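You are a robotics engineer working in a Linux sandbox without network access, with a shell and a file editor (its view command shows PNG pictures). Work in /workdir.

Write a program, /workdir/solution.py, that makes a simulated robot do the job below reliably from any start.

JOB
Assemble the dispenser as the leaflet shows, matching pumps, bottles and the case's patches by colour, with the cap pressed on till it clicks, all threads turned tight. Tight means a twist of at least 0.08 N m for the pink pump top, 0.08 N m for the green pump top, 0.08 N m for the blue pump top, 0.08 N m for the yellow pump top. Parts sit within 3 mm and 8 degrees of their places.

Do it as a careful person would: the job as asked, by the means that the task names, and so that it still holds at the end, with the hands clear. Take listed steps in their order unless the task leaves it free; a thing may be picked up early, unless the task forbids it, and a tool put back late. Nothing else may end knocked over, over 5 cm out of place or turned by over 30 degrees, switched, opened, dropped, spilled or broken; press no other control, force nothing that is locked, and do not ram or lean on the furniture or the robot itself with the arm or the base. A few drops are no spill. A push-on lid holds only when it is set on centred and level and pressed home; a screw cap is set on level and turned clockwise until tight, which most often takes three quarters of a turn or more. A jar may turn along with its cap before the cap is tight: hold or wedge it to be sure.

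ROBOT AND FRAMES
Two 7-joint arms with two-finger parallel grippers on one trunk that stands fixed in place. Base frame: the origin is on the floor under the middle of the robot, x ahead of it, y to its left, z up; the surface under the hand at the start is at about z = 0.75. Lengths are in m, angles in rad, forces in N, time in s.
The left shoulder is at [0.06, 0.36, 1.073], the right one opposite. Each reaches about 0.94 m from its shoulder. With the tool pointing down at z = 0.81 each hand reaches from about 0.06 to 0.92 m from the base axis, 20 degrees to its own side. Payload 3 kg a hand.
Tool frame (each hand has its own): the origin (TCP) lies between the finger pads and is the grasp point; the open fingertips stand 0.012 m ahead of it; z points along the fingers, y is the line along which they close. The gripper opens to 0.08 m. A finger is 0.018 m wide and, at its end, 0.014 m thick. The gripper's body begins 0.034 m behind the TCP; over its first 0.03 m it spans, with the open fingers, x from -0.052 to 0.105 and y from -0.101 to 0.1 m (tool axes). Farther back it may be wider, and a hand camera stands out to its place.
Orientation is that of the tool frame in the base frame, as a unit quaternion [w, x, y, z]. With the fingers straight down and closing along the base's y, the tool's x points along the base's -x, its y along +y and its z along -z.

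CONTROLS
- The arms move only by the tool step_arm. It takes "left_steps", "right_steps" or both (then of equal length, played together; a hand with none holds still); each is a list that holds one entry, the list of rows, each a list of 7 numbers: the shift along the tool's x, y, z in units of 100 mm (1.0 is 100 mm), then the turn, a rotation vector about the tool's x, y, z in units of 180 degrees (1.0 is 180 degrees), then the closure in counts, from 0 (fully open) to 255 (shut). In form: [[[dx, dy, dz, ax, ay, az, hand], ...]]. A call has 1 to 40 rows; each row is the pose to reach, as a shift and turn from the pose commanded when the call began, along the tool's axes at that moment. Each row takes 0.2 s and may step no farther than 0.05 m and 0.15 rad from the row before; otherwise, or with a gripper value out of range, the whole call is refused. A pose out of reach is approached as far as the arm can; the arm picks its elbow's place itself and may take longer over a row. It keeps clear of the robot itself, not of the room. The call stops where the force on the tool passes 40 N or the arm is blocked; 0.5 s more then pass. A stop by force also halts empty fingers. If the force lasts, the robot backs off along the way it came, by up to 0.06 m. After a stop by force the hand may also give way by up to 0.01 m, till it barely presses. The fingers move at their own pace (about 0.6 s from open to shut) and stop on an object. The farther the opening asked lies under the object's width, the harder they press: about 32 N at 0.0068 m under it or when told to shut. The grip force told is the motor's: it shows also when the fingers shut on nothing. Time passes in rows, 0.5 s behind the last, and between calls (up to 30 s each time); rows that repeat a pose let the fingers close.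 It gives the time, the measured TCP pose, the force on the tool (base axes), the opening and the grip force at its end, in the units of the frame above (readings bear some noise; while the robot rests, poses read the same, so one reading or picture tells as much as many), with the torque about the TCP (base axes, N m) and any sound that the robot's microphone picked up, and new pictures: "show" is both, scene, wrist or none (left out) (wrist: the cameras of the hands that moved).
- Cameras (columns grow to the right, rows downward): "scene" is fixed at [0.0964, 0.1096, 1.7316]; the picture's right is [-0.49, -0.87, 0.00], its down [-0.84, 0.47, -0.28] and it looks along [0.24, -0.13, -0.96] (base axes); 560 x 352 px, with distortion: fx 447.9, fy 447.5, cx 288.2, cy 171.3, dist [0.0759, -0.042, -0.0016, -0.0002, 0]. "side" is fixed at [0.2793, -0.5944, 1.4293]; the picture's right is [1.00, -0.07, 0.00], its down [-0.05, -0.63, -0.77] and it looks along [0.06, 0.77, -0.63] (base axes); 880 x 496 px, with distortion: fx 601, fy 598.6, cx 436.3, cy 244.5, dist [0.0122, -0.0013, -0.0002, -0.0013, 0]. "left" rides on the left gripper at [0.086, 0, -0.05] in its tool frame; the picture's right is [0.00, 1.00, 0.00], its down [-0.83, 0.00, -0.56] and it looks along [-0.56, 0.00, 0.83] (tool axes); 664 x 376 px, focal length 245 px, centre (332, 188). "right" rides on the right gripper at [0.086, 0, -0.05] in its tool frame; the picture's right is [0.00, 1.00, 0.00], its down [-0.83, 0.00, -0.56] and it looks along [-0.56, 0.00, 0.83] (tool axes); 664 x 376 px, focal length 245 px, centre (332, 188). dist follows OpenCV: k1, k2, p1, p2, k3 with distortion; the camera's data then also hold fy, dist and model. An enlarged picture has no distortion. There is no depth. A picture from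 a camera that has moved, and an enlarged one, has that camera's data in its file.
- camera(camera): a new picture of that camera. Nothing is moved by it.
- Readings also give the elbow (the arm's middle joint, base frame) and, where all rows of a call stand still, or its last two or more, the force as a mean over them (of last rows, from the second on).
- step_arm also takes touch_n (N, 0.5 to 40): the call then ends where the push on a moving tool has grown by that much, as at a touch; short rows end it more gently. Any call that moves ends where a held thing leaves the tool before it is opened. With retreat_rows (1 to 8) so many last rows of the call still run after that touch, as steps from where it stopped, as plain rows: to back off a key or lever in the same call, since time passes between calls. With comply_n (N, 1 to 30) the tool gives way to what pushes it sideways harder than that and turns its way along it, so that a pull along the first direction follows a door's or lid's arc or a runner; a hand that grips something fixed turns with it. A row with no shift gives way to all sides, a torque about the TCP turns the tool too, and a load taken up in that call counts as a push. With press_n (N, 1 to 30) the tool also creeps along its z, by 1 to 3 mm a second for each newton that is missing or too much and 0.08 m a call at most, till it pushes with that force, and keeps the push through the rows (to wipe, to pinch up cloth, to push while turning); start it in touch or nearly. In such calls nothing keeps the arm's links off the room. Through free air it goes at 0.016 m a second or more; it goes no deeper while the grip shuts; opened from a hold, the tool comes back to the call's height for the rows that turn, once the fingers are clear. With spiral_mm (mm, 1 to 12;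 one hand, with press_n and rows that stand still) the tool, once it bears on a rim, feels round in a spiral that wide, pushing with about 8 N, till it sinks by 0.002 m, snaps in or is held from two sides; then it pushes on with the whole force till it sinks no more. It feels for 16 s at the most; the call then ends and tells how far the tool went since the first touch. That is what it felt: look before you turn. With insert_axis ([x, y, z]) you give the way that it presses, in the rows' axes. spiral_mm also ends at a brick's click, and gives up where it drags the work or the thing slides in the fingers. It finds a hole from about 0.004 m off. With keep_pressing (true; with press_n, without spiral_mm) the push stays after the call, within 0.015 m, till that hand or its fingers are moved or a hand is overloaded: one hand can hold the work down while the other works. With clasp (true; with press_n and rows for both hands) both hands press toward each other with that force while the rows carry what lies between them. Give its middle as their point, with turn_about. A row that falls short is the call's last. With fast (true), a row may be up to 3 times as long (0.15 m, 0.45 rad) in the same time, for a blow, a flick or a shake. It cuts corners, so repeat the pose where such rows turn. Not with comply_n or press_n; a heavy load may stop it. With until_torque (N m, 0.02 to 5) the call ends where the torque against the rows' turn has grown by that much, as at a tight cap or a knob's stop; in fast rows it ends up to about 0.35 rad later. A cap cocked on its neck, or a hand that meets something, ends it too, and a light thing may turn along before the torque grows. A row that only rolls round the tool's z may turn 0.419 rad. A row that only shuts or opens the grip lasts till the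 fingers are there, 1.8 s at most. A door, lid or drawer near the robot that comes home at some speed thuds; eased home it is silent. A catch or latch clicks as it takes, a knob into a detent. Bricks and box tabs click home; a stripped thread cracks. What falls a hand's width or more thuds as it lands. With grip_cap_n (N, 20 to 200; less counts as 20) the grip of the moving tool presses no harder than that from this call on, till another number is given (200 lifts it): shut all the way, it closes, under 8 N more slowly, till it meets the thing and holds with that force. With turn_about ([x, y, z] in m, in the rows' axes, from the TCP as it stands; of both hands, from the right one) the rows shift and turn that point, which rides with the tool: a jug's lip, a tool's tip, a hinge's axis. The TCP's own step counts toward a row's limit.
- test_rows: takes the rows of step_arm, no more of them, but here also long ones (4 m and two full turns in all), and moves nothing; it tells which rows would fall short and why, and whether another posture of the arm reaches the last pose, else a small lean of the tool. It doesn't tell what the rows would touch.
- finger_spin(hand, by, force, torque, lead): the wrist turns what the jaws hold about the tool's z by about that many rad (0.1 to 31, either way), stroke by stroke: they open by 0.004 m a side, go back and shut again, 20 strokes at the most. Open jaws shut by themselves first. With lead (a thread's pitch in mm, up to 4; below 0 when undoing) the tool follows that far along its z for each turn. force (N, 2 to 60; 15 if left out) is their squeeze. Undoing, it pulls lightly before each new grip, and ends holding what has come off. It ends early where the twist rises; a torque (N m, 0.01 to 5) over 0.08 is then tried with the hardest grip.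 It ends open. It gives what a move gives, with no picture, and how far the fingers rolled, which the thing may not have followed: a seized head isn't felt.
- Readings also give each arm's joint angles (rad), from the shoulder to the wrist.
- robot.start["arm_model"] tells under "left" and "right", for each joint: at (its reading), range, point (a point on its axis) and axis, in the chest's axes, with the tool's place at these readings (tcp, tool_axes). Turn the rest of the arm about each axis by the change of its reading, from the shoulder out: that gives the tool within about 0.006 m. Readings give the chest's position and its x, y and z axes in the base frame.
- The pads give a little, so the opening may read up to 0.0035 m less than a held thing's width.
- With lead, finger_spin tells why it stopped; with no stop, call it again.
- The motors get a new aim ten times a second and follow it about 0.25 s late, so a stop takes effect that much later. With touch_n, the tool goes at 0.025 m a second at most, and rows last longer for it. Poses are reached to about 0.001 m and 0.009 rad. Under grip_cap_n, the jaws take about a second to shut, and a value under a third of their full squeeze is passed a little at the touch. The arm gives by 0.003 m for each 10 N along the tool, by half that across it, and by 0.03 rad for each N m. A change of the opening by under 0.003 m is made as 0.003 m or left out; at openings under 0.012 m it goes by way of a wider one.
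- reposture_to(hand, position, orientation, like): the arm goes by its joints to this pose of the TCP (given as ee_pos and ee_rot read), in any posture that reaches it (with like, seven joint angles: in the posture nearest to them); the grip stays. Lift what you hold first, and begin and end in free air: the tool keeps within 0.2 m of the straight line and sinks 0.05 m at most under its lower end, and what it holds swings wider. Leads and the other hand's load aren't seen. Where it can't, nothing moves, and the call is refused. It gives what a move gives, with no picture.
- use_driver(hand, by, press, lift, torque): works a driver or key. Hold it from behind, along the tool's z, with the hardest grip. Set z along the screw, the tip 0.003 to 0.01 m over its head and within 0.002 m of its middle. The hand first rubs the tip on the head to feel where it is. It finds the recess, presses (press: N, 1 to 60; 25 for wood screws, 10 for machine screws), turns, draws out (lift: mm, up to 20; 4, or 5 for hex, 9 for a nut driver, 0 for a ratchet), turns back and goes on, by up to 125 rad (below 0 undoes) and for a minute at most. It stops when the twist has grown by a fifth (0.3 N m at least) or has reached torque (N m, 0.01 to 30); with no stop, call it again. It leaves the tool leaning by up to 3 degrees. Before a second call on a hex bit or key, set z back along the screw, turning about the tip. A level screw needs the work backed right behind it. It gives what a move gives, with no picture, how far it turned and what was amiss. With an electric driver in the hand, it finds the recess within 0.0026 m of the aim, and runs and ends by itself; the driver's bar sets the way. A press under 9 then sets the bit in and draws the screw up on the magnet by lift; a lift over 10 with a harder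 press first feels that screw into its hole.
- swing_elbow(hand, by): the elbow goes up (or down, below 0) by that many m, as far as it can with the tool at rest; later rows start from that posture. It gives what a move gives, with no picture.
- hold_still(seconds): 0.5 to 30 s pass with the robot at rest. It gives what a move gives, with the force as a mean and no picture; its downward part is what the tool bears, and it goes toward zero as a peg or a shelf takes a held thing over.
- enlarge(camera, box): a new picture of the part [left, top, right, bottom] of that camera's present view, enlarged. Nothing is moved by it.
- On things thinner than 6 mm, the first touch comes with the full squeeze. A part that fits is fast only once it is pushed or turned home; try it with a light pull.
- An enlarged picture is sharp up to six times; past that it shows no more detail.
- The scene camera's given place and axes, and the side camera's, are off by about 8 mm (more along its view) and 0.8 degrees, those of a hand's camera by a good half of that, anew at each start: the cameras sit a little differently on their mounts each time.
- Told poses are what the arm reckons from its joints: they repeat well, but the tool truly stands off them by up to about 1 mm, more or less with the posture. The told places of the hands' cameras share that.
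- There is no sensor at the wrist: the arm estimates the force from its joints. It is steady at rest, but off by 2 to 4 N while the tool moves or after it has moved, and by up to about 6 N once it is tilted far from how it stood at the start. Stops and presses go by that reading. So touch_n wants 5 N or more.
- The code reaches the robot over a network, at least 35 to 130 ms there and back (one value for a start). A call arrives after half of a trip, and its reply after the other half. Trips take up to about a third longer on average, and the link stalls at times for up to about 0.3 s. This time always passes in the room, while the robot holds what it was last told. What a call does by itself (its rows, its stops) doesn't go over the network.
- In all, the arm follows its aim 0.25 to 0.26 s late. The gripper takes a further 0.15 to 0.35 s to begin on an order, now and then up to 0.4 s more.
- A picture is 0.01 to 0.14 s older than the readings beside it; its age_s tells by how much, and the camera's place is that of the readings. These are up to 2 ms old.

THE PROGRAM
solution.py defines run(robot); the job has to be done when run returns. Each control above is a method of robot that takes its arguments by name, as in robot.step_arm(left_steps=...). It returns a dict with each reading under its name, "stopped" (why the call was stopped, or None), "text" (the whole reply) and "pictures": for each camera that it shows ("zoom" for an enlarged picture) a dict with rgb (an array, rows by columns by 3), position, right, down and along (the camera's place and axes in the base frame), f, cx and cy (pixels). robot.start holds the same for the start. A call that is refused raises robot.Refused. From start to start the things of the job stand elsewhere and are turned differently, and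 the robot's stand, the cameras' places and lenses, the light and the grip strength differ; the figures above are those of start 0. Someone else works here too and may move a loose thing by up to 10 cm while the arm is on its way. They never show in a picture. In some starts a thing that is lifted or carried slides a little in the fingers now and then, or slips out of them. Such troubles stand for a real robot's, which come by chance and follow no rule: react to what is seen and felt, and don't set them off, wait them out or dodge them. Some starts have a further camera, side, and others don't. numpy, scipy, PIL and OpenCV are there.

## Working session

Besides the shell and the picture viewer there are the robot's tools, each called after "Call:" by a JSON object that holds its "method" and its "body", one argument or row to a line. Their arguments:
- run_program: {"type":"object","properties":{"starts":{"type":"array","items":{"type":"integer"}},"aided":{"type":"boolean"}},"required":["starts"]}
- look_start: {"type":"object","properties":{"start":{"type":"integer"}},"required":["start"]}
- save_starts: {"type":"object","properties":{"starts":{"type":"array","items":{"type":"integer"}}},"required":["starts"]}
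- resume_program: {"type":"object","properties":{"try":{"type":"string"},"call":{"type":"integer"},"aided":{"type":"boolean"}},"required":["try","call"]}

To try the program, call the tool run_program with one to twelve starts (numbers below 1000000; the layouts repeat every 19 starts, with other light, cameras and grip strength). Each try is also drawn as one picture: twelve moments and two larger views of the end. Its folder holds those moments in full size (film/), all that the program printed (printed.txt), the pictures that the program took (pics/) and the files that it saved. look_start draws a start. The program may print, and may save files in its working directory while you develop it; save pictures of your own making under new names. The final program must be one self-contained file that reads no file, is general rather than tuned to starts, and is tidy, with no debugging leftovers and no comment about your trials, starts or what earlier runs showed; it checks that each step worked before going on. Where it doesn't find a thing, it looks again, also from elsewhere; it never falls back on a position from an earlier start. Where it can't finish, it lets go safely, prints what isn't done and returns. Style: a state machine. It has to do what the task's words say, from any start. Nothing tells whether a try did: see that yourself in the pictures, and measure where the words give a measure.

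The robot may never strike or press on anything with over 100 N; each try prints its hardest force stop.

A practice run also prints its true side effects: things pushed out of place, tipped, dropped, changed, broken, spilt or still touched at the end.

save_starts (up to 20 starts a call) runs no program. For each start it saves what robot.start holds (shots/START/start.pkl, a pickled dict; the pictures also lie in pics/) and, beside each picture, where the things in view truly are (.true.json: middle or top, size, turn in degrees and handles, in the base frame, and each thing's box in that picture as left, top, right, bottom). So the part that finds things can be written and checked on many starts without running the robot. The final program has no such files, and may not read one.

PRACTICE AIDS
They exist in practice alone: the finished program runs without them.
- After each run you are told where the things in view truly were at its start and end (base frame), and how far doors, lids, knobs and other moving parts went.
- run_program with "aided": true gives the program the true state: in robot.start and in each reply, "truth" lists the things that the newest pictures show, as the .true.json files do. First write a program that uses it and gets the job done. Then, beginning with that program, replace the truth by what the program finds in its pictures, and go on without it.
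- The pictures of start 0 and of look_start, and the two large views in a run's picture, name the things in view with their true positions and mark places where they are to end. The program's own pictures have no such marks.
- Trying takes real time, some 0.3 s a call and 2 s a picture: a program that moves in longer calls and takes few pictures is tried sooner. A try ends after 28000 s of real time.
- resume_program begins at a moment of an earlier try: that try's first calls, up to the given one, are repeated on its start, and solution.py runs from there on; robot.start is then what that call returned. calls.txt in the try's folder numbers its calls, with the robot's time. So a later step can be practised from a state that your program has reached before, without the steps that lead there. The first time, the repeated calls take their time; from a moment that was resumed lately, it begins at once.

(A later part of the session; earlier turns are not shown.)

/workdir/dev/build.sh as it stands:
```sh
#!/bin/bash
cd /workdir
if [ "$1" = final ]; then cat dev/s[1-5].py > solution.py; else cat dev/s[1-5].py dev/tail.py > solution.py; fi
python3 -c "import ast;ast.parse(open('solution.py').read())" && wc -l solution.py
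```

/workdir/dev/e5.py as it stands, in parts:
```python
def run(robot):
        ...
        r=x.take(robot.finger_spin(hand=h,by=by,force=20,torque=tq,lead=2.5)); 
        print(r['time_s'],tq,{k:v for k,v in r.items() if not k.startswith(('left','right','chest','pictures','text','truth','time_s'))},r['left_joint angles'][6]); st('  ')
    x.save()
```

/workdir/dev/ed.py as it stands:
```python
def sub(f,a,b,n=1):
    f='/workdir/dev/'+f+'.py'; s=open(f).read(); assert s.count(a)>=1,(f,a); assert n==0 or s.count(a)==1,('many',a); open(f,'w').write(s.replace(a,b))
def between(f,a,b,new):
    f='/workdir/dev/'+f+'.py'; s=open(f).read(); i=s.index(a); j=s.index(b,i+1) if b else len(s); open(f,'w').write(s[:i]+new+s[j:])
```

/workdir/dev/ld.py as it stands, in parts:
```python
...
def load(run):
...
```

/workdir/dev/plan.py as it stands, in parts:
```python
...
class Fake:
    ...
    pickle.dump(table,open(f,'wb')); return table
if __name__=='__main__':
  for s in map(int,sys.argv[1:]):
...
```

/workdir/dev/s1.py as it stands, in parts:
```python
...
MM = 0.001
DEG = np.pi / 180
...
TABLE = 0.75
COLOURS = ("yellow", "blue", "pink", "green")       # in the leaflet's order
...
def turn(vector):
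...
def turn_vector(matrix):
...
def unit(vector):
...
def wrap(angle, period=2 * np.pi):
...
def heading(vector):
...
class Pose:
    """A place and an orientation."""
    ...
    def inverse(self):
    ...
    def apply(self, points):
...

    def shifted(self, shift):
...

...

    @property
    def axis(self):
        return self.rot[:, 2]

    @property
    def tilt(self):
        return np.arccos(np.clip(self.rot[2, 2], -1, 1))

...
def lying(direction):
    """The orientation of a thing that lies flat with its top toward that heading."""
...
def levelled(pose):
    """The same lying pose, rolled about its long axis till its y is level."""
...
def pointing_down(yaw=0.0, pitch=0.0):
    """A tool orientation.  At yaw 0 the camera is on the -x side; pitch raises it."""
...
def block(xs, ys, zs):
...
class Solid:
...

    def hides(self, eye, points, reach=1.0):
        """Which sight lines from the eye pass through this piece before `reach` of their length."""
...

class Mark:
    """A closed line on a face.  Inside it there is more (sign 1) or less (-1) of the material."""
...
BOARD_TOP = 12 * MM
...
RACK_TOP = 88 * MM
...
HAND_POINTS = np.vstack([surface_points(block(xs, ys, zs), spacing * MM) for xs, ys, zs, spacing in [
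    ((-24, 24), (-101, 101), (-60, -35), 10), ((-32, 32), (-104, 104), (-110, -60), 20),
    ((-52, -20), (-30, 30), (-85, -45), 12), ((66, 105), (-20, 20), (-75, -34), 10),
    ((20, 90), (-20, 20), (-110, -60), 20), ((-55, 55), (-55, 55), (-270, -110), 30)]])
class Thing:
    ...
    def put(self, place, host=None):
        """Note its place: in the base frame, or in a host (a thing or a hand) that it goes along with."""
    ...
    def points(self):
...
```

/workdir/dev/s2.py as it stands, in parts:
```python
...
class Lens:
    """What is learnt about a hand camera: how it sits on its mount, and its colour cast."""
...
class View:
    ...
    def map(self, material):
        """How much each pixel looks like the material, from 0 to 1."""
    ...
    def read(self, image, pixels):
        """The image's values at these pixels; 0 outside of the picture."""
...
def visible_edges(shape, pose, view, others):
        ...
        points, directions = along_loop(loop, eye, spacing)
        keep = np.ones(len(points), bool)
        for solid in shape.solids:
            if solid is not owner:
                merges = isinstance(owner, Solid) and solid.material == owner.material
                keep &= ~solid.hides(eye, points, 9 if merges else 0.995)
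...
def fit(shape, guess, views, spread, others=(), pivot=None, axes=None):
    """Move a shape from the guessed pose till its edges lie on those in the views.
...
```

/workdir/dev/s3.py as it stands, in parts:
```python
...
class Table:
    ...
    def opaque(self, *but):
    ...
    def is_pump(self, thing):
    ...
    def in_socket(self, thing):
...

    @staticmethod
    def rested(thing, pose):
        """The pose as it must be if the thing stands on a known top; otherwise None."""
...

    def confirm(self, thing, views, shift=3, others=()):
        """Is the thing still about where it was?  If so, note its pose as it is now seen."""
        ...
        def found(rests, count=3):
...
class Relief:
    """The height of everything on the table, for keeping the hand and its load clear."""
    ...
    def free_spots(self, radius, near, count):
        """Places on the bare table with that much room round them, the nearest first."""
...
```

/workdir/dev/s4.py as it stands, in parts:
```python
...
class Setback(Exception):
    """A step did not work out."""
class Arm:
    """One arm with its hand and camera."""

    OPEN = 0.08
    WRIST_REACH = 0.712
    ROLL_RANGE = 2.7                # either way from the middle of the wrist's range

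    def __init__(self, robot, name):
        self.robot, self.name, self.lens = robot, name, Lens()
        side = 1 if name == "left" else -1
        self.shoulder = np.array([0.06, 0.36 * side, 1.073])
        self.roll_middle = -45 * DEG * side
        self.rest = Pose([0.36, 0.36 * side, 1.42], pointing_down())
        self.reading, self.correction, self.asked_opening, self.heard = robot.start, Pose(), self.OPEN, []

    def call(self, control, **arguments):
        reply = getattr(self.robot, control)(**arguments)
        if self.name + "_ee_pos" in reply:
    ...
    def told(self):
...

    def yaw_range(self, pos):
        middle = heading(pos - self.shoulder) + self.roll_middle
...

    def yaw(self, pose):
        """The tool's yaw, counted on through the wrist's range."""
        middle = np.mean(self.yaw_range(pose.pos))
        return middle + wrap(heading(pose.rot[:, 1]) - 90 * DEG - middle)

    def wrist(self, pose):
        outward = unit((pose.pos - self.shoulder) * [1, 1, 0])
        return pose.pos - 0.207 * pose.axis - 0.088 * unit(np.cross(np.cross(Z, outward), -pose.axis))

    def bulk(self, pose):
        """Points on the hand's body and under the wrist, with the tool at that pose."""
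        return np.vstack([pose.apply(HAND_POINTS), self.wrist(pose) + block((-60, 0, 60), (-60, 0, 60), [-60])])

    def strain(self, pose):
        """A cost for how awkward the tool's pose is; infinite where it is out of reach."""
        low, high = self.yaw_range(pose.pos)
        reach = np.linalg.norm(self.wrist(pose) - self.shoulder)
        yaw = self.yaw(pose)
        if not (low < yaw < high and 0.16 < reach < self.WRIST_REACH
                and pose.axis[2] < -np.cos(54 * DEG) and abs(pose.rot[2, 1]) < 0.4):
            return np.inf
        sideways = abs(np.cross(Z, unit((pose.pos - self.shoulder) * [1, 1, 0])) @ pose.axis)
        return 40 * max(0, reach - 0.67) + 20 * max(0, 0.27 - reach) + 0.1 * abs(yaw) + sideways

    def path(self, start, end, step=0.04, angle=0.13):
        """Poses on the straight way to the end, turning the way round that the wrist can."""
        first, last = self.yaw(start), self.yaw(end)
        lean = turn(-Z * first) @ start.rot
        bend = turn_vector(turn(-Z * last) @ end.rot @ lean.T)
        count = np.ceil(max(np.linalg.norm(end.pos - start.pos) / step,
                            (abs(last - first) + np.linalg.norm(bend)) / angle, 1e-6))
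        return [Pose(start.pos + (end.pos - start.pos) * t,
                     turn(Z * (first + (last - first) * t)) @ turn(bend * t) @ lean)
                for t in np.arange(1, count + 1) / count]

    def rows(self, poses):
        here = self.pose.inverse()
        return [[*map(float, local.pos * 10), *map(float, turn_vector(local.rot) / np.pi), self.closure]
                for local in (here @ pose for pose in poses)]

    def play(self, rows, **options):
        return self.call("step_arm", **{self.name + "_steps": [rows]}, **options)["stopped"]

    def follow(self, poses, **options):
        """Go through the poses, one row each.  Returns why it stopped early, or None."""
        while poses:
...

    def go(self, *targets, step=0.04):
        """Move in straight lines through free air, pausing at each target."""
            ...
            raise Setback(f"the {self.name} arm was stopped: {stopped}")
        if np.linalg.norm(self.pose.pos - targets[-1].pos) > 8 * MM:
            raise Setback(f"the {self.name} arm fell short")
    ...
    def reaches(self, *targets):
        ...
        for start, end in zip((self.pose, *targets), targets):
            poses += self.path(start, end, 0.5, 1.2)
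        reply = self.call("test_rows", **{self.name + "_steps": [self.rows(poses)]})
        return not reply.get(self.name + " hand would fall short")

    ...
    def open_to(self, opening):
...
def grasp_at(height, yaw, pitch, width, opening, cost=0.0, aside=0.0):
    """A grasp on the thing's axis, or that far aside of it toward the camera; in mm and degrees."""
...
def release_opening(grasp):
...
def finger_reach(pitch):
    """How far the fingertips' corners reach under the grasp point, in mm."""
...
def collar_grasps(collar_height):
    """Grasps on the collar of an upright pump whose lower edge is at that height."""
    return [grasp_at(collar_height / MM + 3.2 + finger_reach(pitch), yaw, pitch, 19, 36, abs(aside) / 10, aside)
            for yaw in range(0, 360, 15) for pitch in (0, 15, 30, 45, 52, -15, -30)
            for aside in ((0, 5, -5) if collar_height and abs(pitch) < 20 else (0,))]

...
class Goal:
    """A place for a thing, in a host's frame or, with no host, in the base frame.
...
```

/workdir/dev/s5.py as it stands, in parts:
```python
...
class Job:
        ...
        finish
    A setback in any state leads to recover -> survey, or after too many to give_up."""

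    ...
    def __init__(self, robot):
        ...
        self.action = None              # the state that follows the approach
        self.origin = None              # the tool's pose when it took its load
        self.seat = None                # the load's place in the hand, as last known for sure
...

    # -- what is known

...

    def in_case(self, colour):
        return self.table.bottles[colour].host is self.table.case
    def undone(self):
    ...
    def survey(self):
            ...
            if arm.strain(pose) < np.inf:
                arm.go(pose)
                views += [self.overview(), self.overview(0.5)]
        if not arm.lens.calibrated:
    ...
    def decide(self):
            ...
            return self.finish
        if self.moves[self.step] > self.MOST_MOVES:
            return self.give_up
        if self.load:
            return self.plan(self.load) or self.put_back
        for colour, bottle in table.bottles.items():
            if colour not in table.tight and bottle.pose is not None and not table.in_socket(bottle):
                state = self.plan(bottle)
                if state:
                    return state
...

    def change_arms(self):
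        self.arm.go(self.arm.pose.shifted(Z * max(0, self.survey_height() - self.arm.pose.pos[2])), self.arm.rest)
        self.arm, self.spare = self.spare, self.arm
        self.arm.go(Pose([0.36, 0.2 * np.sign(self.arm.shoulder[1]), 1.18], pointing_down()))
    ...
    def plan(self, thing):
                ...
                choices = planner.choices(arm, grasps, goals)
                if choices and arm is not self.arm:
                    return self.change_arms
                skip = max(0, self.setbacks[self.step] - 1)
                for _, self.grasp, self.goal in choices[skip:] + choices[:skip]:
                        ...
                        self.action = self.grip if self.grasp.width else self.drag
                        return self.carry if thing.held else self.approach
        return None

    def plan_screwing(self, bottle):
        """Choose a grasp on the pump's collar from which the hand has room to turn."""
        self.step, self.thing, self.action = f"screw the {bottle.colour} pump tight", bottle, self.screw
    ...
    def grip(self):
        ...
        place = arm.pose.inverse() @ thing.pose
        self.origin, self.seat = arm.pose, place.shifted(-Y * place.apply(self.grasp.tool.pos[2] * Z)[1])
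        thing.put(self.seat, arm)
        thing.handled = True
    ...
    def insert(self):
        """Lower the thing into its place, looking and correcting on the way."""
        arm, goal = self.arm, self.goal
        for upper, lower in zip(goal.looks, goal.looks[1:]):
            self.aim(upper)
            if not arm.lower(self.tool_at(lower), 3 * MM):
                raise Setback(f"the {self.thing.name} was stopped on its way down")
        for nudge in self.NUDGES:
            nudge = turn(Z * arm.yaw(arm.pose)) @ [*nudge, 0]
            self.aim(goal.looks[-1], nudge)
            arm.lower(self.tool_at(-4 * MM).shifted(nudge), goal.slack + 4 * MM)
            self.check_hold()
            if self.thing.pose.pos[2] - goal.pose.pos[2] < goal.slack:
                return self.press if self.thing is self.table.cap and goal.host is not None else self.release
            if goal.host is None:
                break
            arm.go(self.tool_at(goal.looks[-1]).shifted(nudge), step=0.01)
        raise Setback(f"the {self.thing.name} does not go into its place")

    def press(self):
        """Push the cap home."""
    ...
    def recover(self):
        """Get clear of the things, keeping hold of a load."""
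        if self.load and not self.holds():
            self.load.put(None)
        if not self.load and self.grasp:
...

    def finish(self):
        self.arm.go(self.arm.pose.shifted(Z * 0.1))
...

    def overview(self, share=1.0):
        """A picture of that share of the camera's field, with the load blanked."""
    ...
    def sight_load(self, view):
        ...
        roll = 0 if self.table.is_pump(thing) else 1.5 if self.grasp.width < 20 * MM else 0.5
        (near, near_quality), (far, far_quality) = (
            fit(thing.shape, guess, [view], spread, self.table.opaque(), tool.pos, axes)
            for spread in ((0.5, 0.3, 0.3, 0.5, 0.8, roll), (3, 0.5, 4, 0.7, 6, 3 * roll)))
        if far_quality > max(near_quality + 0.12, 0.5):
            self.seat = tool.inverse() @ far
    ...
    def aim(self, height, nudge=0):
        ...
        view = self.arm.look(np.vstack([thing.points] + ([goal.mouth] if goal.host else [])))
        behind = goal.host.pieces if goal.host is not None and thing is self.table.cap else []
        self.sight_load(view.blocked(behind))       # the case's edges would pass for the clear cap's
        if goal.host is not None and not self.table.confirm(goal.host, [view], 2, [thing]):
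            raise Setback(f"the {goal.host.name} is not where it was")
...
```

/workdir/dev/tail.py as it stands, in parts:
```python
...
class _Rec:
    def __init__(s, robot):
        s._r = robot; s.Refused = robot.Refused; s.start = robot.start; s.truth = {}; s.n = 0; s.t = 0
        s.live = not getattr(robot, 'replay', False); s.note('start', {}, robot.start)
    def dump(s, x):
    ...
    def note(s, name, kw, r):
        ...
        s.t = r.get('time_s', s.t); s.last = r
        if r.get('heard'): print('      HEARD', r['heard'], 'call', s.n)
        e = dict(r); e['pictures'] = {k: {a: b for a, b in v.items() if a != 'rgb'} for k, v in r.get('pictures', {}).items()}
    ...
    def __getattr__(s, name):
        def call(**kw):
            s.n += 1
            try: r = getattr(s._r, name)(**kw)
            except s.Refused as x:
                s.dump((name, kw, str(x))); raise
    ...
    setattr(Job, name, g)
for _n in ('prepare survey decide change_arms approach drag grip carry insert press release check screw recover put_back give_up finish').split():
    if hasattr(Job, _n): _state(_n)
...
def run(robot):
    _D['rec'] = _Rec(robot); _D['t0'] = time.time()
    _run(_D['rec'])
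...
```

View /workdir/v1.png

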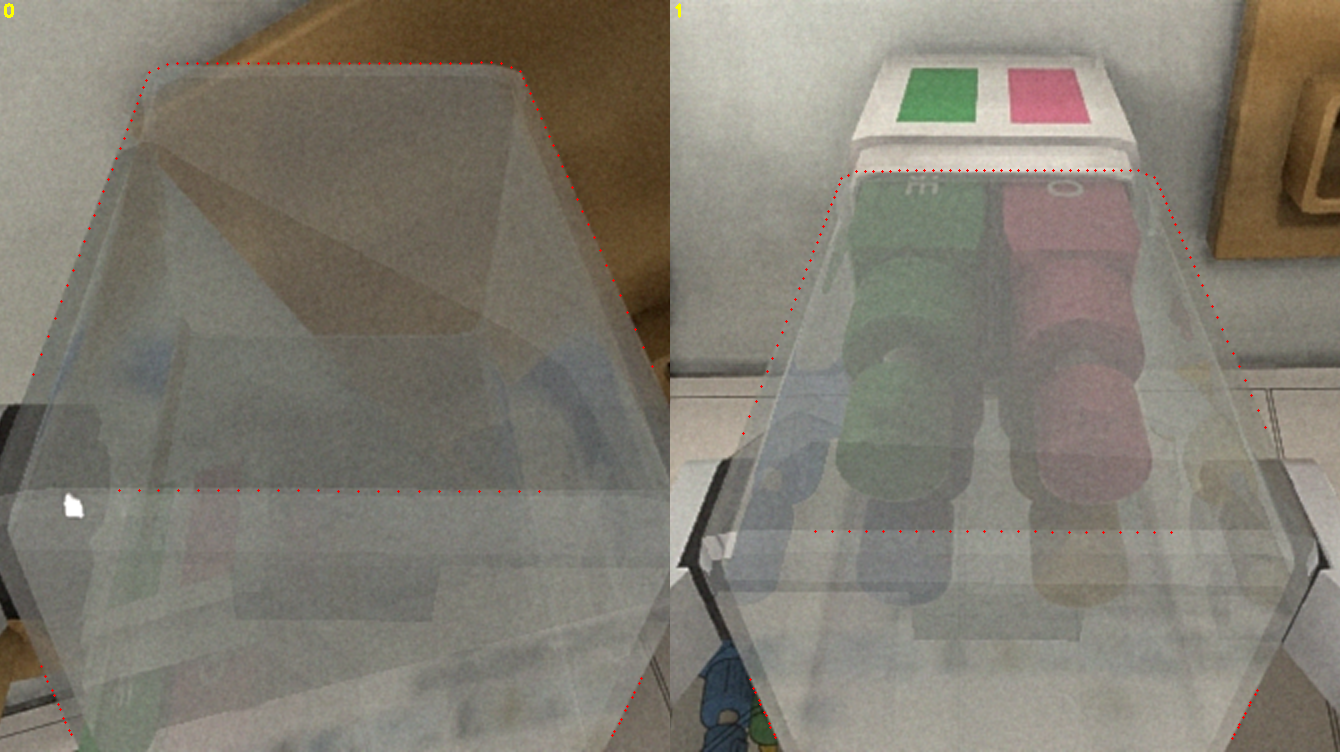

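```bash
cd /workdir; cat > /tmp/e.py <<'EOF'
exec(open('/workdir/dev/ed.py').read())
# ---- grazing faces
between('s1','    def hides(self, eye, points, reach=1.0):','class Mark','''    def crossings(self, eye, points):
        """For each sight line and each face: at what share of its length it meets the face's plane, and how fast."""
        rate = (points - eye) @ self.planes[:, :3].T + 1e-12
        return -(self.planes[:, :3] @ eye + self.planes[:, 3]) / rate, rate

    def hides(self, eye, points, reach=1.0):
        """Which sight lines from the eye pass through this piece before `reach` of their length."""
        crossing, rate = self.crossings(eye, points)
        enters = np.where(rate < 0, crossing, 0).max(axis=1)
        leaves = np.where(rate > 0, crossing, reach).min(axis=1)
        return enters < np.minimum(leaves, reach)

    def glares(self, eye, points, directions):
        """Which points of the outline border a face that is seen so flat that it mirrors its background."""
        inward = unit(np.cross(directions, points - eye))
        inward *= np.sign((inward * (self.points.mean(axis=0) - points)).sum(axis=1, keepdims=True))
        crossing, rate = self.crossings(eye, points + inward * 0.8 * MM)
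        face = np.where(rate < 0, crossing, 0).argmax(axis=1)
        return -rate[np.arange(len(points)), face] < 0.17 * np.linalg.norm(points - eye, axis=1)


''')
sub('s2','''        keep = np.ones(len(points), bool)
        for solid in shape.solids:''','''        keep = np.ones(len(points), bool)
        if isinstance(owner, Solid) and owner.material in COLOURS:
            keep &= ~owner.glares(eye, points, directions)
        for solid in shape.solids:''')
# ---- resting
between('s3','    @staticmethod\n    def rested','    def confirm','''    def rested(self, thing, pose):
        """The pose as it must be if the thing stands or lies flat on a known top; otherwise None."""
        if pose.tilt < 7 * DEG:
            rot = turn(Z * pose.yaw)
        elif abs(pose.tilt - 90 * DEG) < 5 * DEG and not self.is_pump(thing):
            rot = lying(heading(pose.axis))
        else:
            return None
        level = Pose(pose.apply(thing.shape.middle) - rot @ thing.shape.middle, rot)
        foot = level.pos[2] if pose.tilt < 7 * DEG else level.apply(thing.shape.points)[:, 2].min()
        rise = min(TABLE + np.array([0, BOARD_TOP, RACK_TOP]) - foot, key=abs)
        return level.shifted(Z * rise) if abs(rise) < 4.5 * MM else None

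    def measure(self, thing, guess, views, shift=3, others=()):
        """Fit a thing near a guess that may be off by that many mm.

        Returns its pose and the share of its edges that were found."""
        def fitted(start, *spread):
            return fit(thing.shape, start, views, spread, self.opaque(thing) + list(others),
                       start.apply(thing.shape.middle))

        yaw = 0 if self.is_pump(thing) else shift * MM / np.abs(thing.shape.points[:, :2]).max() / DEG
        tries = []
        if guess.tilt > 25 * DEG:
            yaw = 2 * shift
            pose, quality = fitted(guess, shift, shift, 2, 4, 4, yaw)
            tries.append((levelled(pose), quality))
        elif thing not in (self.board, self.rack, self.case):
            tries.append(fitted(guess, shift, shift, 1.5, 3, 3, yaw))
        rested = self.rested(thing, tries[0][0] if tries else guess)
        if rested is not None:
            pose, quality = fitted(rested, shift, shift, 0, 0, 0, yaw)
            tries.append((pose, quality + 0.08))
        return max(tries, key=lambda result: result[1], default=(guess, 0.0))

''')
# ---- arm model
between('s4','    OPEN = 0.08','    def call(','''    OPEN = 0.08
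    UPPER_ARM, FOREARM, FOREARM_DIP = 0.3266, 0.3928, 12.1 * DEG
    HAND_LENGTH, HAND_OFFSET = 0.207, 0.088         # from the wrist to the tool, along and across it
    ROLL_RANGE = 2.68                               # either way from the middle of the last joint's range

    def __init__(self, robot, name):
        self.robot, self.name, self.lens = robot, name, Lens()
        side = 1 if name == "left" else -1
        self.shoulder = np.array([0.06, 0.36 * side, 1.073])
        self.roll_middle = -45 * DEG * side
        self.rest = Pose([0.36, 0.36 * side, 1.42], pointing_down())
        self.reading, self.correction, self.asked_opening, self.heard = robot.start, Pose(), self.OPEN, []

''')
between('s4','    def yaw_range(self, pos):','    def path(','''    def yaw(self, pose):
        """The tool's yaw, counted on through the wrist's range."""
        middle = heading(pose.pos - self.shoulder) + self.roll_middle
        return middle + wrap(heading(pose.rot[:, 1]) - 90 * DEG - middle)

    def posture(self, pose):
        """With the elbow up and the tool at that pose: the wrist's place, and the angles by which
        the forearm twists, the wrist bends and the hand rolls."""
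        offset = unit((pose.pos - self.shoulder) * [1, 1, 0])
        for _ in range(4):
            offset = unit(offset - (offset @ pose.axis) * pose.axis)
            wrist = pose.pos - self.HAND_LENGTH * pose.axis - self.HAND_OFFSET * offset
            out = wrist - self.shoulder
            reach, outward = np.linalg.norm(out), unit(out * [1, 1, 0])
            cosine = (self.FOREARM ** 2 + reach ** 2 - self.UPPER_ARM ** 2) / (2 * self.FOREARM * reach)
            slope = np.arcsin(out[2] / reach) - np.arccos(np.clip(cosine, -1, 1)) - self.FOREARM_DIP
            offset = forearm = outward * np.cos(slope) + Z * np.sin(slope)
        hinge = unit(np.cross(forearm, pose.axis))
        twist = np.arccos(np.clip(hinge[1] * outward[0] - hinge[0] * outward[1], -1, 1))
        roll = np.arctan2(hinge @ pose.rot[:, 0], hinge @ pose.rot[:, 1])
        return wrist, twist, np.arccos(np.clip(forearm @ pose.axis, -1, 1)), -roll

    def bulk(self, pose):
        """Points on the hand's body and under the wrist, with the tool at that pose."""
        return np.vstack([pose.apply(HAND_POINTS), self.posture(pose)[0] + block((-60, 0, 60), (-60, 0, 60), [-60])])

    def strain(self, pose):
        """A cost for how awkward the tool's pose is; infinite where it is out of reach."""
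        if pose.axis[2] > -np.cos(54 * DEG) or abs(pose.rot[2, 1]) > 0.4:
            return np.inf
        wrist, twist, bend, roll = self.posture(pose)
        reach, yaw = np.linalg.norm(wrist - self.shoulder), self.yaw(pose)
        plain_roll = yaw - heading(pose.pos - self.shoulder)
        roll = plain_roll + wrap(roll - plain_roll)
        if not (0.23 < reach < 0.712 and twist < 1.9 and bend > 0.28
                and max(abs(roll - self.roll_middle), abs(plain_roll - self.roll_middle)) < self.ROLL_RANGE):
            return np.inf
        return (40 * max(0, reach - 0.67) + 20 * max(0, 0.27 - reach) + 4 * max(0, 0.5 - bend)
                + 0.1 * abs(yaw) + 0.7 * twist)

''')
between('s4','    def rows(self, poses):','    def play(','''    def rows(self, poses):
        """The poses as rows; their turns count on past half a turn."""
        here, rows, last = self.pose.inverse(), [], np.zeros(3)
        for local in (here @ pose for pose in poses):
            short = turn_vector(local.rot)
            last = min(short, short - 2 * np.pi * unit(short), key=lambda way: np.linalg.norm(way - last))
            rows.append([*map(float, local.pos * 10), *map(float, last / np.pi), self.closure])
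        return rows

''')
sub('s4','''    def go(self, *targets, step=0.04):''','''    def go(self, *targets, step=0.04, tolerance=8 * MM):''')
sub('s4','''targets[-1].pos) > 8 * MM:''','''targets[-1].pos) > tolerance:''')
sub('s4','''self.path(start, end, 0.5, 1.2)''','''self.path(start, end, 0.4, 0.8)''')
sub('s4','''[self.rows(poses)]})
        return''','''[self.rows(poses[:40])]})
        return''')
sub('s4','''    return [grasp_at(collar_height / MM + 3.2 + finger_reach(pitch), yaw, pitch, 19, 36, abs(aside) / 10, aside)
            for yaw in range(0, 360, 15) for pitch in (0, 15, 30, 45, 52, -15, -30)
''','''    askew = {15: 0.6, 30: 0.3, 60: 0.3, 75: 0.6} if collar_height else {}      # a bottle's side would glare
    return [grasp_at(collar_height / MM + 3.2 + finger_reach(pitch), yaw, pitch, 19, 36,
                     abs(aside) / 10 + askew.get(yaw % 90, 0), aside)
            for yaw in range(0, 360, 15) for pitch in (0, 15, 30, 45, 52, -15, -30)
''')
# ---- job
between('s5','    A setback in any state','    HOVER','''    A setback in any state leads to recover -> survey.  A load that won't go in goes by
    put_back to where it came from.  When a step has failed too often, the job ends in give_up."""

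    PATIENCE = 7                    # setbacks for one step
    MOST_MOVES = 12                 # moves for one step
    MOST_SETBACKS, MOST_STATES = 20, 400        # for the whole job
''')
between('s5','        self.origin = None','    # -- what is known','''        self.way_back = None            # the goal that is the place where the load came from
        self.seat = None                # the load's place in the hand, as last known for sure
        self.fumbles = 0                # setbacks since the load was taken
        self.balked = set()             # steps and arms for which no plan was within reach
        self.screwed, self.clicked = Counter(), False
        self.setbacks, self.moves, self.surveys = Counter(), Counter(), 0

    def run(self):
        state = self.prepare
        for count in itertools.count():
            if count == self.MOST_STATES or sum(self.setbacks.values()) >= self.MOST_SETBACKS:
                state = self.give_up
            try:
                state = state()
            except (Setback, self.refused) as setback:
                print(f"Setback ({self.step}): {setback}")
                self.setbacks[self.step] += 1
                state = self.recover if self.load or not self.exhausted else self.give_up
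            if state is None:
                return

''')
sub('s5','''    def in_case(self, colour):''','''    @property
    def exhausted(self):
        return self.setbacks[self.step] >= self.PATIENCE or self.moves[self.step] >= self.MOST_MOVES

    def in_case(self, colour):''')
sub('s5','''                arm.go(pose)
''','''                arm.go(pose, tolerance=np.inf)
''')
sub('s5','''        if self.moves[self.step] > self.MOST_MOVES:
            return self.give_up
        if self.load:
            return self.plan(self.load) or self.put_back
''','''        if self.load:
            state = self.plan(self.load) if self.fumbles < 2 and not self.exhausted else None
            return state or (self.put_back if self.fumbles < 4 else self.let_go)
        if self.exhausted:
            return self.give_up
''')
sub('s5','''    def change_arms(self):
''','''    def change_arms(self):
        self.moves[self.step] += 1
''')
sub('s5','''                if choices and arm is not self.arm:
                    return self.change_arms
''','''                if arm is not self.arm:
                    if choices and (self.step, arm.name) not in self.balked:
                        return self.change_arms
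                    continue
''')
sub('s5','''                        return self.carry if thing.held else self.approach
        return None
''','''                        return self.carry if thing.held else self.approach
            if arm is self.arm:
                self.balked.add((self.step, arm.name))
        return None
''')
sub('s5','''        self.origin, self.seat = arm.pose, place.shifted(-Y * place.apply(self.grasp.tool.pos[2] * Z)[1])
''','''        self.seat = place.shifted(-Y * place.apply(self.grasp.tool.pos[2] * Z)[1])
        if self.table.in_socket(thing):
            self.way_back = Goal(self.table.board.pose.inverse() @ thing.pose, self.table.board, (45 * MM, 18 * MM))
        else:
            self.way_back = Goal(thing.pose, looks=(84 * MM, 30 * MM) if self.table.is_pump(thing) else (20 * MM,))
        self.fumbles = 0
        self.balked.clear()
''')
between('s5','''        arm, goal = self.arm, self.goal
        for upper''','    def press','''        arm, goal = self.arm, self.goal
        for nudge in self.NUDGES if len(goal.looks) > 1 else self.NUDGES[:1]:
            nudge = turn(Z * arm.yaw(arm.pose)) @ [*nudge, 0]
            for upper, lower in zip(goal.looks, goal.looks[1:]):
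                self.aim(upper)
                if not arm.lower(self.tool_at(lower), 3 * MM):
                    raise Setback(f"the {self.thing.name} was stopped on its way down")
            self.aim(goal.looks[-1], nudge)
            arm.lower(self.tool_at(-4 * MM).shifted(nudge), goal.slack + 4 * MM)
            self.check_hold()
            if self.thing.pose.pos[2] - goal.pose.pos[2] < goal.slack:
                return self.press if self.capping else self.release
            arm.go(self.tool_at(goal.looks[0]).shifted(nudge), step=0.012)
        raise Setback(f"the {self.thing.name} does not go into its place")

''')
sub('s5','''    @property
    def exhausted(self):''','''    @property
    def capping(self):
        return self.thing is self.table.cap and self.goal.host is self.table.case

    @property
    def exhausted(self):''')
between('s5','''        if self.load and not self.holds():
            self.load.put(None)''','    def finish','''        self.fumbles += 1
        if self.load and not self.holds():
            self.load.put(None)
        if not self.load and self.grasp:
            self.arm.open_to(self.grasp.opening)
        self.rise()
        return self.survey

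    def put_back(self):
        """Take the load back to where it came from."""
        self.goal = self.way_back
        return self.carry

    def let_go(self):
        """Lower the load till it touches a free part of the table, and open the fingers."""
        arm, thing = self.arm, self.thing
        spots = Relief(self.table).free_spots(0.05, thing.middle, 30)
        low = np.array([*thing.middle[:2], thing.points[:, 2].min()])
        targets = [arm.pose.shifted(spot - low) for spot in spots]
        target = next((pose for pose in targets if arm.strain(pose) < np.inf), arm.pose.shifted(Z * (TABLE - low[2])))
        self.travel(target.shifted(Z * self.HOVER))
        arm.lower(target.shifted(-Z * 4 * MM), 8 * MM)
        arm.open_to(release_opening(self.grasp))
        thing.put(thing.pose)
        return self.recover

    def give_up(self):
        try:
            if self.load and self.holds():
                self.let_go()
            self.rise()
        except (Setback, self.refused) as setback:
            print(f"The hand could not get clear: {setback}")
        print("Not done: " + "; ".join(self.undone()) + ".")

''')
sub('s5','''        self.arm.go(self.arm.pose.shifted(Z * max(0, self.survey_height() - self.arm.pose.pos[2])), self.arm.rest)
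''','''        self.rise()
        self.arm.go(self.arm.rest)
''')
sub('s5','''    def overview(self, share=1.0):''','''    def rise(self):
        """Go straight up, well over everything."""
        pose = self.arm.pose
        self.arm.go(pose.shifted(Z * max(0, self.survey_height() - pose.pos[2])), step=0.02, tolerance=np.inf)

    def overview(self, share=1.0):''')
sub('s5','''        (near, near_quality), (far, far_quality) = (
            fit(thing.shape, guess, [view], spread, self.table.opaque(), tool.pos, axes)
            for spread in ((0.5, 0.3, 0.3, 0.5, 0.8, roll), (3, 0.5, 4, 0.7, 6, 3 * roll)))
''','''        aside = 0.5 if thing is self.table.cap else 3      # the clear cap's inner edges would fake such a slide
        (near, near_quality), (far, far_quality) = (
            fit(thing.shape, guess, [view], spread, self.table.opaque(), tool.pos, axes)
            for spread in ((0.5, 0.3, 0.3, 0.5, 0.8, roll), (aside, 0.5, 4, 0.7, 6, 3 * roll)))
''')
between('s5','''        behind = goal.host.pieces''','''        if goal.host is not None and not''','''        if not (self.capping and height < goal.looks[0]):       # there the case's edges would pass for the cap's
            self.sight_load(view)
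''')
# ---- tail
sub('tail',"s.live = not getattr(robot, 'replay', False)","s.live = getattr(robot, 'replay', False) is not True")
sub('tail',"""            s.n += 1
""","""            s.n += 1
            if s.live and time.time() - _D['t0'] > 2600: raise SystemError('WATCHDOG')
""")
sub('tail',"recover put_back give_up","recover put_back let_go give_up")
sub('tail',"    _D['rec'] = _Rec(robot); _D['t0'] = time.time()","    _D['t0'] = time.time(); _D['rec'] = _Rec(robot)")
sub('tail',"        if r.get('heard'): print(","        if r.get('heard') and s.n: print(")
EOF
python3 /tmp/e.py && dev/build.sh; export OMP_NUM_THREADS=1 OPENBLAS_NUM_THREADS=1; cat dev/ld.py; python3 - <<'EOF'
exec(open('/workdir/dev/plan.py').read().replace("__name__=='__main__'","False"))
import glob
a=Arm(Fake(),'left'); n=0
for f in ['009_start2','012_start0','008_start0','007_start0']:
    try: L=load(f)
    except Exception as e: print(f,e); continue
    seen=set()
    for e in L:
        r=e if isinstance(e,dict) else e[-1]
        r=r.get('r',r) if isinstance(r,dict) else {}
        if 'left_joint angles' in r:
            a.reading=r; w,tw,b,ro=a.posture(a.told); q=r['left_joint angles']; key=tuple(np.round(q,0))
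            if key not in seen and (abs(q[4])>0.15 or n%4==0): print(f,np.round(q,2),'twist %.2f bend %.2f roll %.2f yawrel %.2f'%(tw,b,ro,a.yaw(a.told)-heading(a.told.pos-a.shoulder)),'strain %.2f'%a.strain(a.told))
            if key not in seen: n+=1
            seen.add(key)
EOF
```

```text
1963 solution.py
import pickle,cv2,numpy as np,sys
sys.path.insert(0,'/workdir'); sys.path.insert(0,'/workdir/dev')
from m import mont
from xlib import *
def load(run):
    L=pickle.load(open(f'/workdir/runs/{run}/log.pkl','rb'))
    for e in L:
        for p in e['pictures'].values(): p['rgb']=cv2.imdecode(p['rgb'],1)
    return L
def pics(L,tag): return [(e,p) for e in L if e['tag']==tag for p in e['pictures'].values()]
bgr=lambda p:np.ascontiguousarray(p['rgb'][...,::-1])
009_start2 [ 0.16 -0.09  0.09  2.09  0.01  1.15  0.25] twist 0.00 bend 1.15 roll 0.26 yawrel 0.26 strain 0.00
009_start2 [-0.1  -0.69 -0.26  2.56 -0.17  1.26 -0.26] twist 0.00 bend 1.24 roll -0.42 yawrel -0.41 strain 0.00
009_start2 [ 0.22 -0.4   0.36  2.22  0.27  1.53  0.49] twist 0.15 bend 1.50 roll 0.61 yawrel 0.72 strain 0.11
009_start2 [ 0.36 -0.46  0.71  2.67  0.11  0.7   0.96] twist 0.34 bend 0.73 roll 1.29 yawrel 0.99 strain 0.24
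012_start0 [ 0.26 -0.73  0.26  2.77  0.19  1.09  0.36] twist 0.01 bend 1.07 roll 0.53 yawrel 0.52 strain 0.00
012_start0 [ 0.19 -0.46  0.42  3.03  0.34  0.57 -0.24] twist 0.00 bend 0.54 roll -0.02 yawrel -0.02 strain inf
012_start0 [-0.03 -0.25  0.7   3.03  0.49  0.34 -0.34] twist 0.01 bend 0.30 roll -0.01 yawrel -0.02 strain inf
012_start0 [ 0.04 -0.7   0.58  2.98  0.49  0.84 -0.37] twist 0.01 bend 0.76 roll -0.02 yawrel -0.02 strain inf
012_start0 [-0.3  -0.21  0.99  2.42  0.24  0.84  0.43] twist 0.01 bend 0.82 roll 0.60 yawrel 0.60 strain 0.01
008_start0 [-1.08 -1.36  1.61  2.68  1.51  1.36 -2.88] twist 0.00 bend 0.37 roll -1.96 yawrel -1.96 strain 0.75
008_start0 [-1.08 -1.42  1.61  2.68  1.54  1.41  0.44] twist 0.01 bend 0.36 roll 1.37 yawrel 1.36 strain 0.67
008_start0 [-1.13 -0.6   1.63  2.72  1.07  0.71 -0.13] twist 0.01 bend 0.37 roll 0.60 yawrel 0.61 strain 0.55
008_start0 [-1.13 -0.48  1.62  2.73  0.94  0.62 -0.49] twist 0.01 bend 0.38 roll 0.16 yawrel 0.17 strain 0.52
008_start0 [-1.13 -0.42  1.61  2.74  0.86  0.57 -0.68] twist 0.00 bend 0.38 roll -0.08 yawrel -0.08 strain 0.51
008_start0 [-1.08 -0.2   1.5   2.78  0.48  0.43 -1.36] twist 0.03 bend 0.38 roll -1.01 yawrel -1.03 strain 0.62
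008_start0 [-0.38 -0.04  0.7   2.8   0.04  0.38 -3.06] twist 0.03 bend 0.38 roll -3.01 yawrel -3.03 strain 0.83
007_start0 [-1.02 -1.27  1.35  2.67  1.23  1.4  -0.55] twist 0.00 bend 0.66 roll 0.31 yawrel 0.31 strain 0.00
007_start0 [-1.06 -1.25  1.55  2.69  1.41  1.29 -0.59] twist 0.00 bend 0.43 roll 0.31 yawrel 0.31 strain 0.27
007_start0 [-1.06 -1.32  1.55  2.68  1.44  1.35  0.27] twist 0.00 bend 0.43 roll 1.18 yawrel 1.18 strain 0.36
007_start0 [-1.08 -1.44  1.6   2.68  1.53  1.44  2.07] twist 0.01 bend 0.38 roll 3.00 yawrel -3.29 strain 0.86
007_start0 [-1.08 -1.4   1.6   2.68  1.53  1.4   0.26] twist 0.01 bend 0.36 roll 1.17 yawrel 1.18 strain 0.64
007_start0 [-1.08 -1.38  1.61  2.68  1.52  1.38 -1.46] twist 0.01 bend 0.37 roll -0.54 yawrel -0.55 strain 0.62
007_start0 [-1.08 -1.37  1.61  2.68  1.52  1.38 -1.57] twist 0.01 bend 0.37 roll -0.66 yawrel -0.65 strain 0.63
007_start0 [-1.08 -1.36  1.61  2.68  1.51  1.37 -2.53] twist 0.00 bend 0.37 roll -1.61 yawrel -1.61 strain 0.72
```

```bash
cd /workdir; ls; ls dev; wc -l dev/s[1-5].py dev/tail.py solution.py; ls runs | tail -30
```

```text
cal009.pkl
dev
m.py
m0.npy
o1.txt
o2.txt
pics
runs
shots
solution.py
start0
t1.py
t2.py
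t3.py
t4.py
t5.py
v1.png
v2.png
v3.png
build.sh
e1.py
e2.py
e3.py
e4.py
e5.py
e6.py
e7.py
e8.py
e9.py
ed.py
geo.py
ld.py
mk.sh
p0.py
plan.py
pv.py
replay.py
s1.py
s2.py
s3.py
s4.py
s5.py
tail.py
truth.py
vz.py
xlib.py
   359 dev/s1.py
   377 dev/s2.py
   313 dev/s3.py
   322 dev/s4.py
   505 dev/s5.py
    87 dev/tail.py
  1963 solution.py
  3926 total
002_start0
003_start16
004_start0
005_start0
006_start0
007_start0
008_start0
009_start1
009_start12
009_start14
009_start17
009_start18
009_start2
009_start4
009_start5
009_start6
009_start7
009_start8
009_start9
010_start0
011_start0
012_start0
013_start15
014_start0
014_start1
014_start7
015_start21
015_start23
015_start25
015_start37
```

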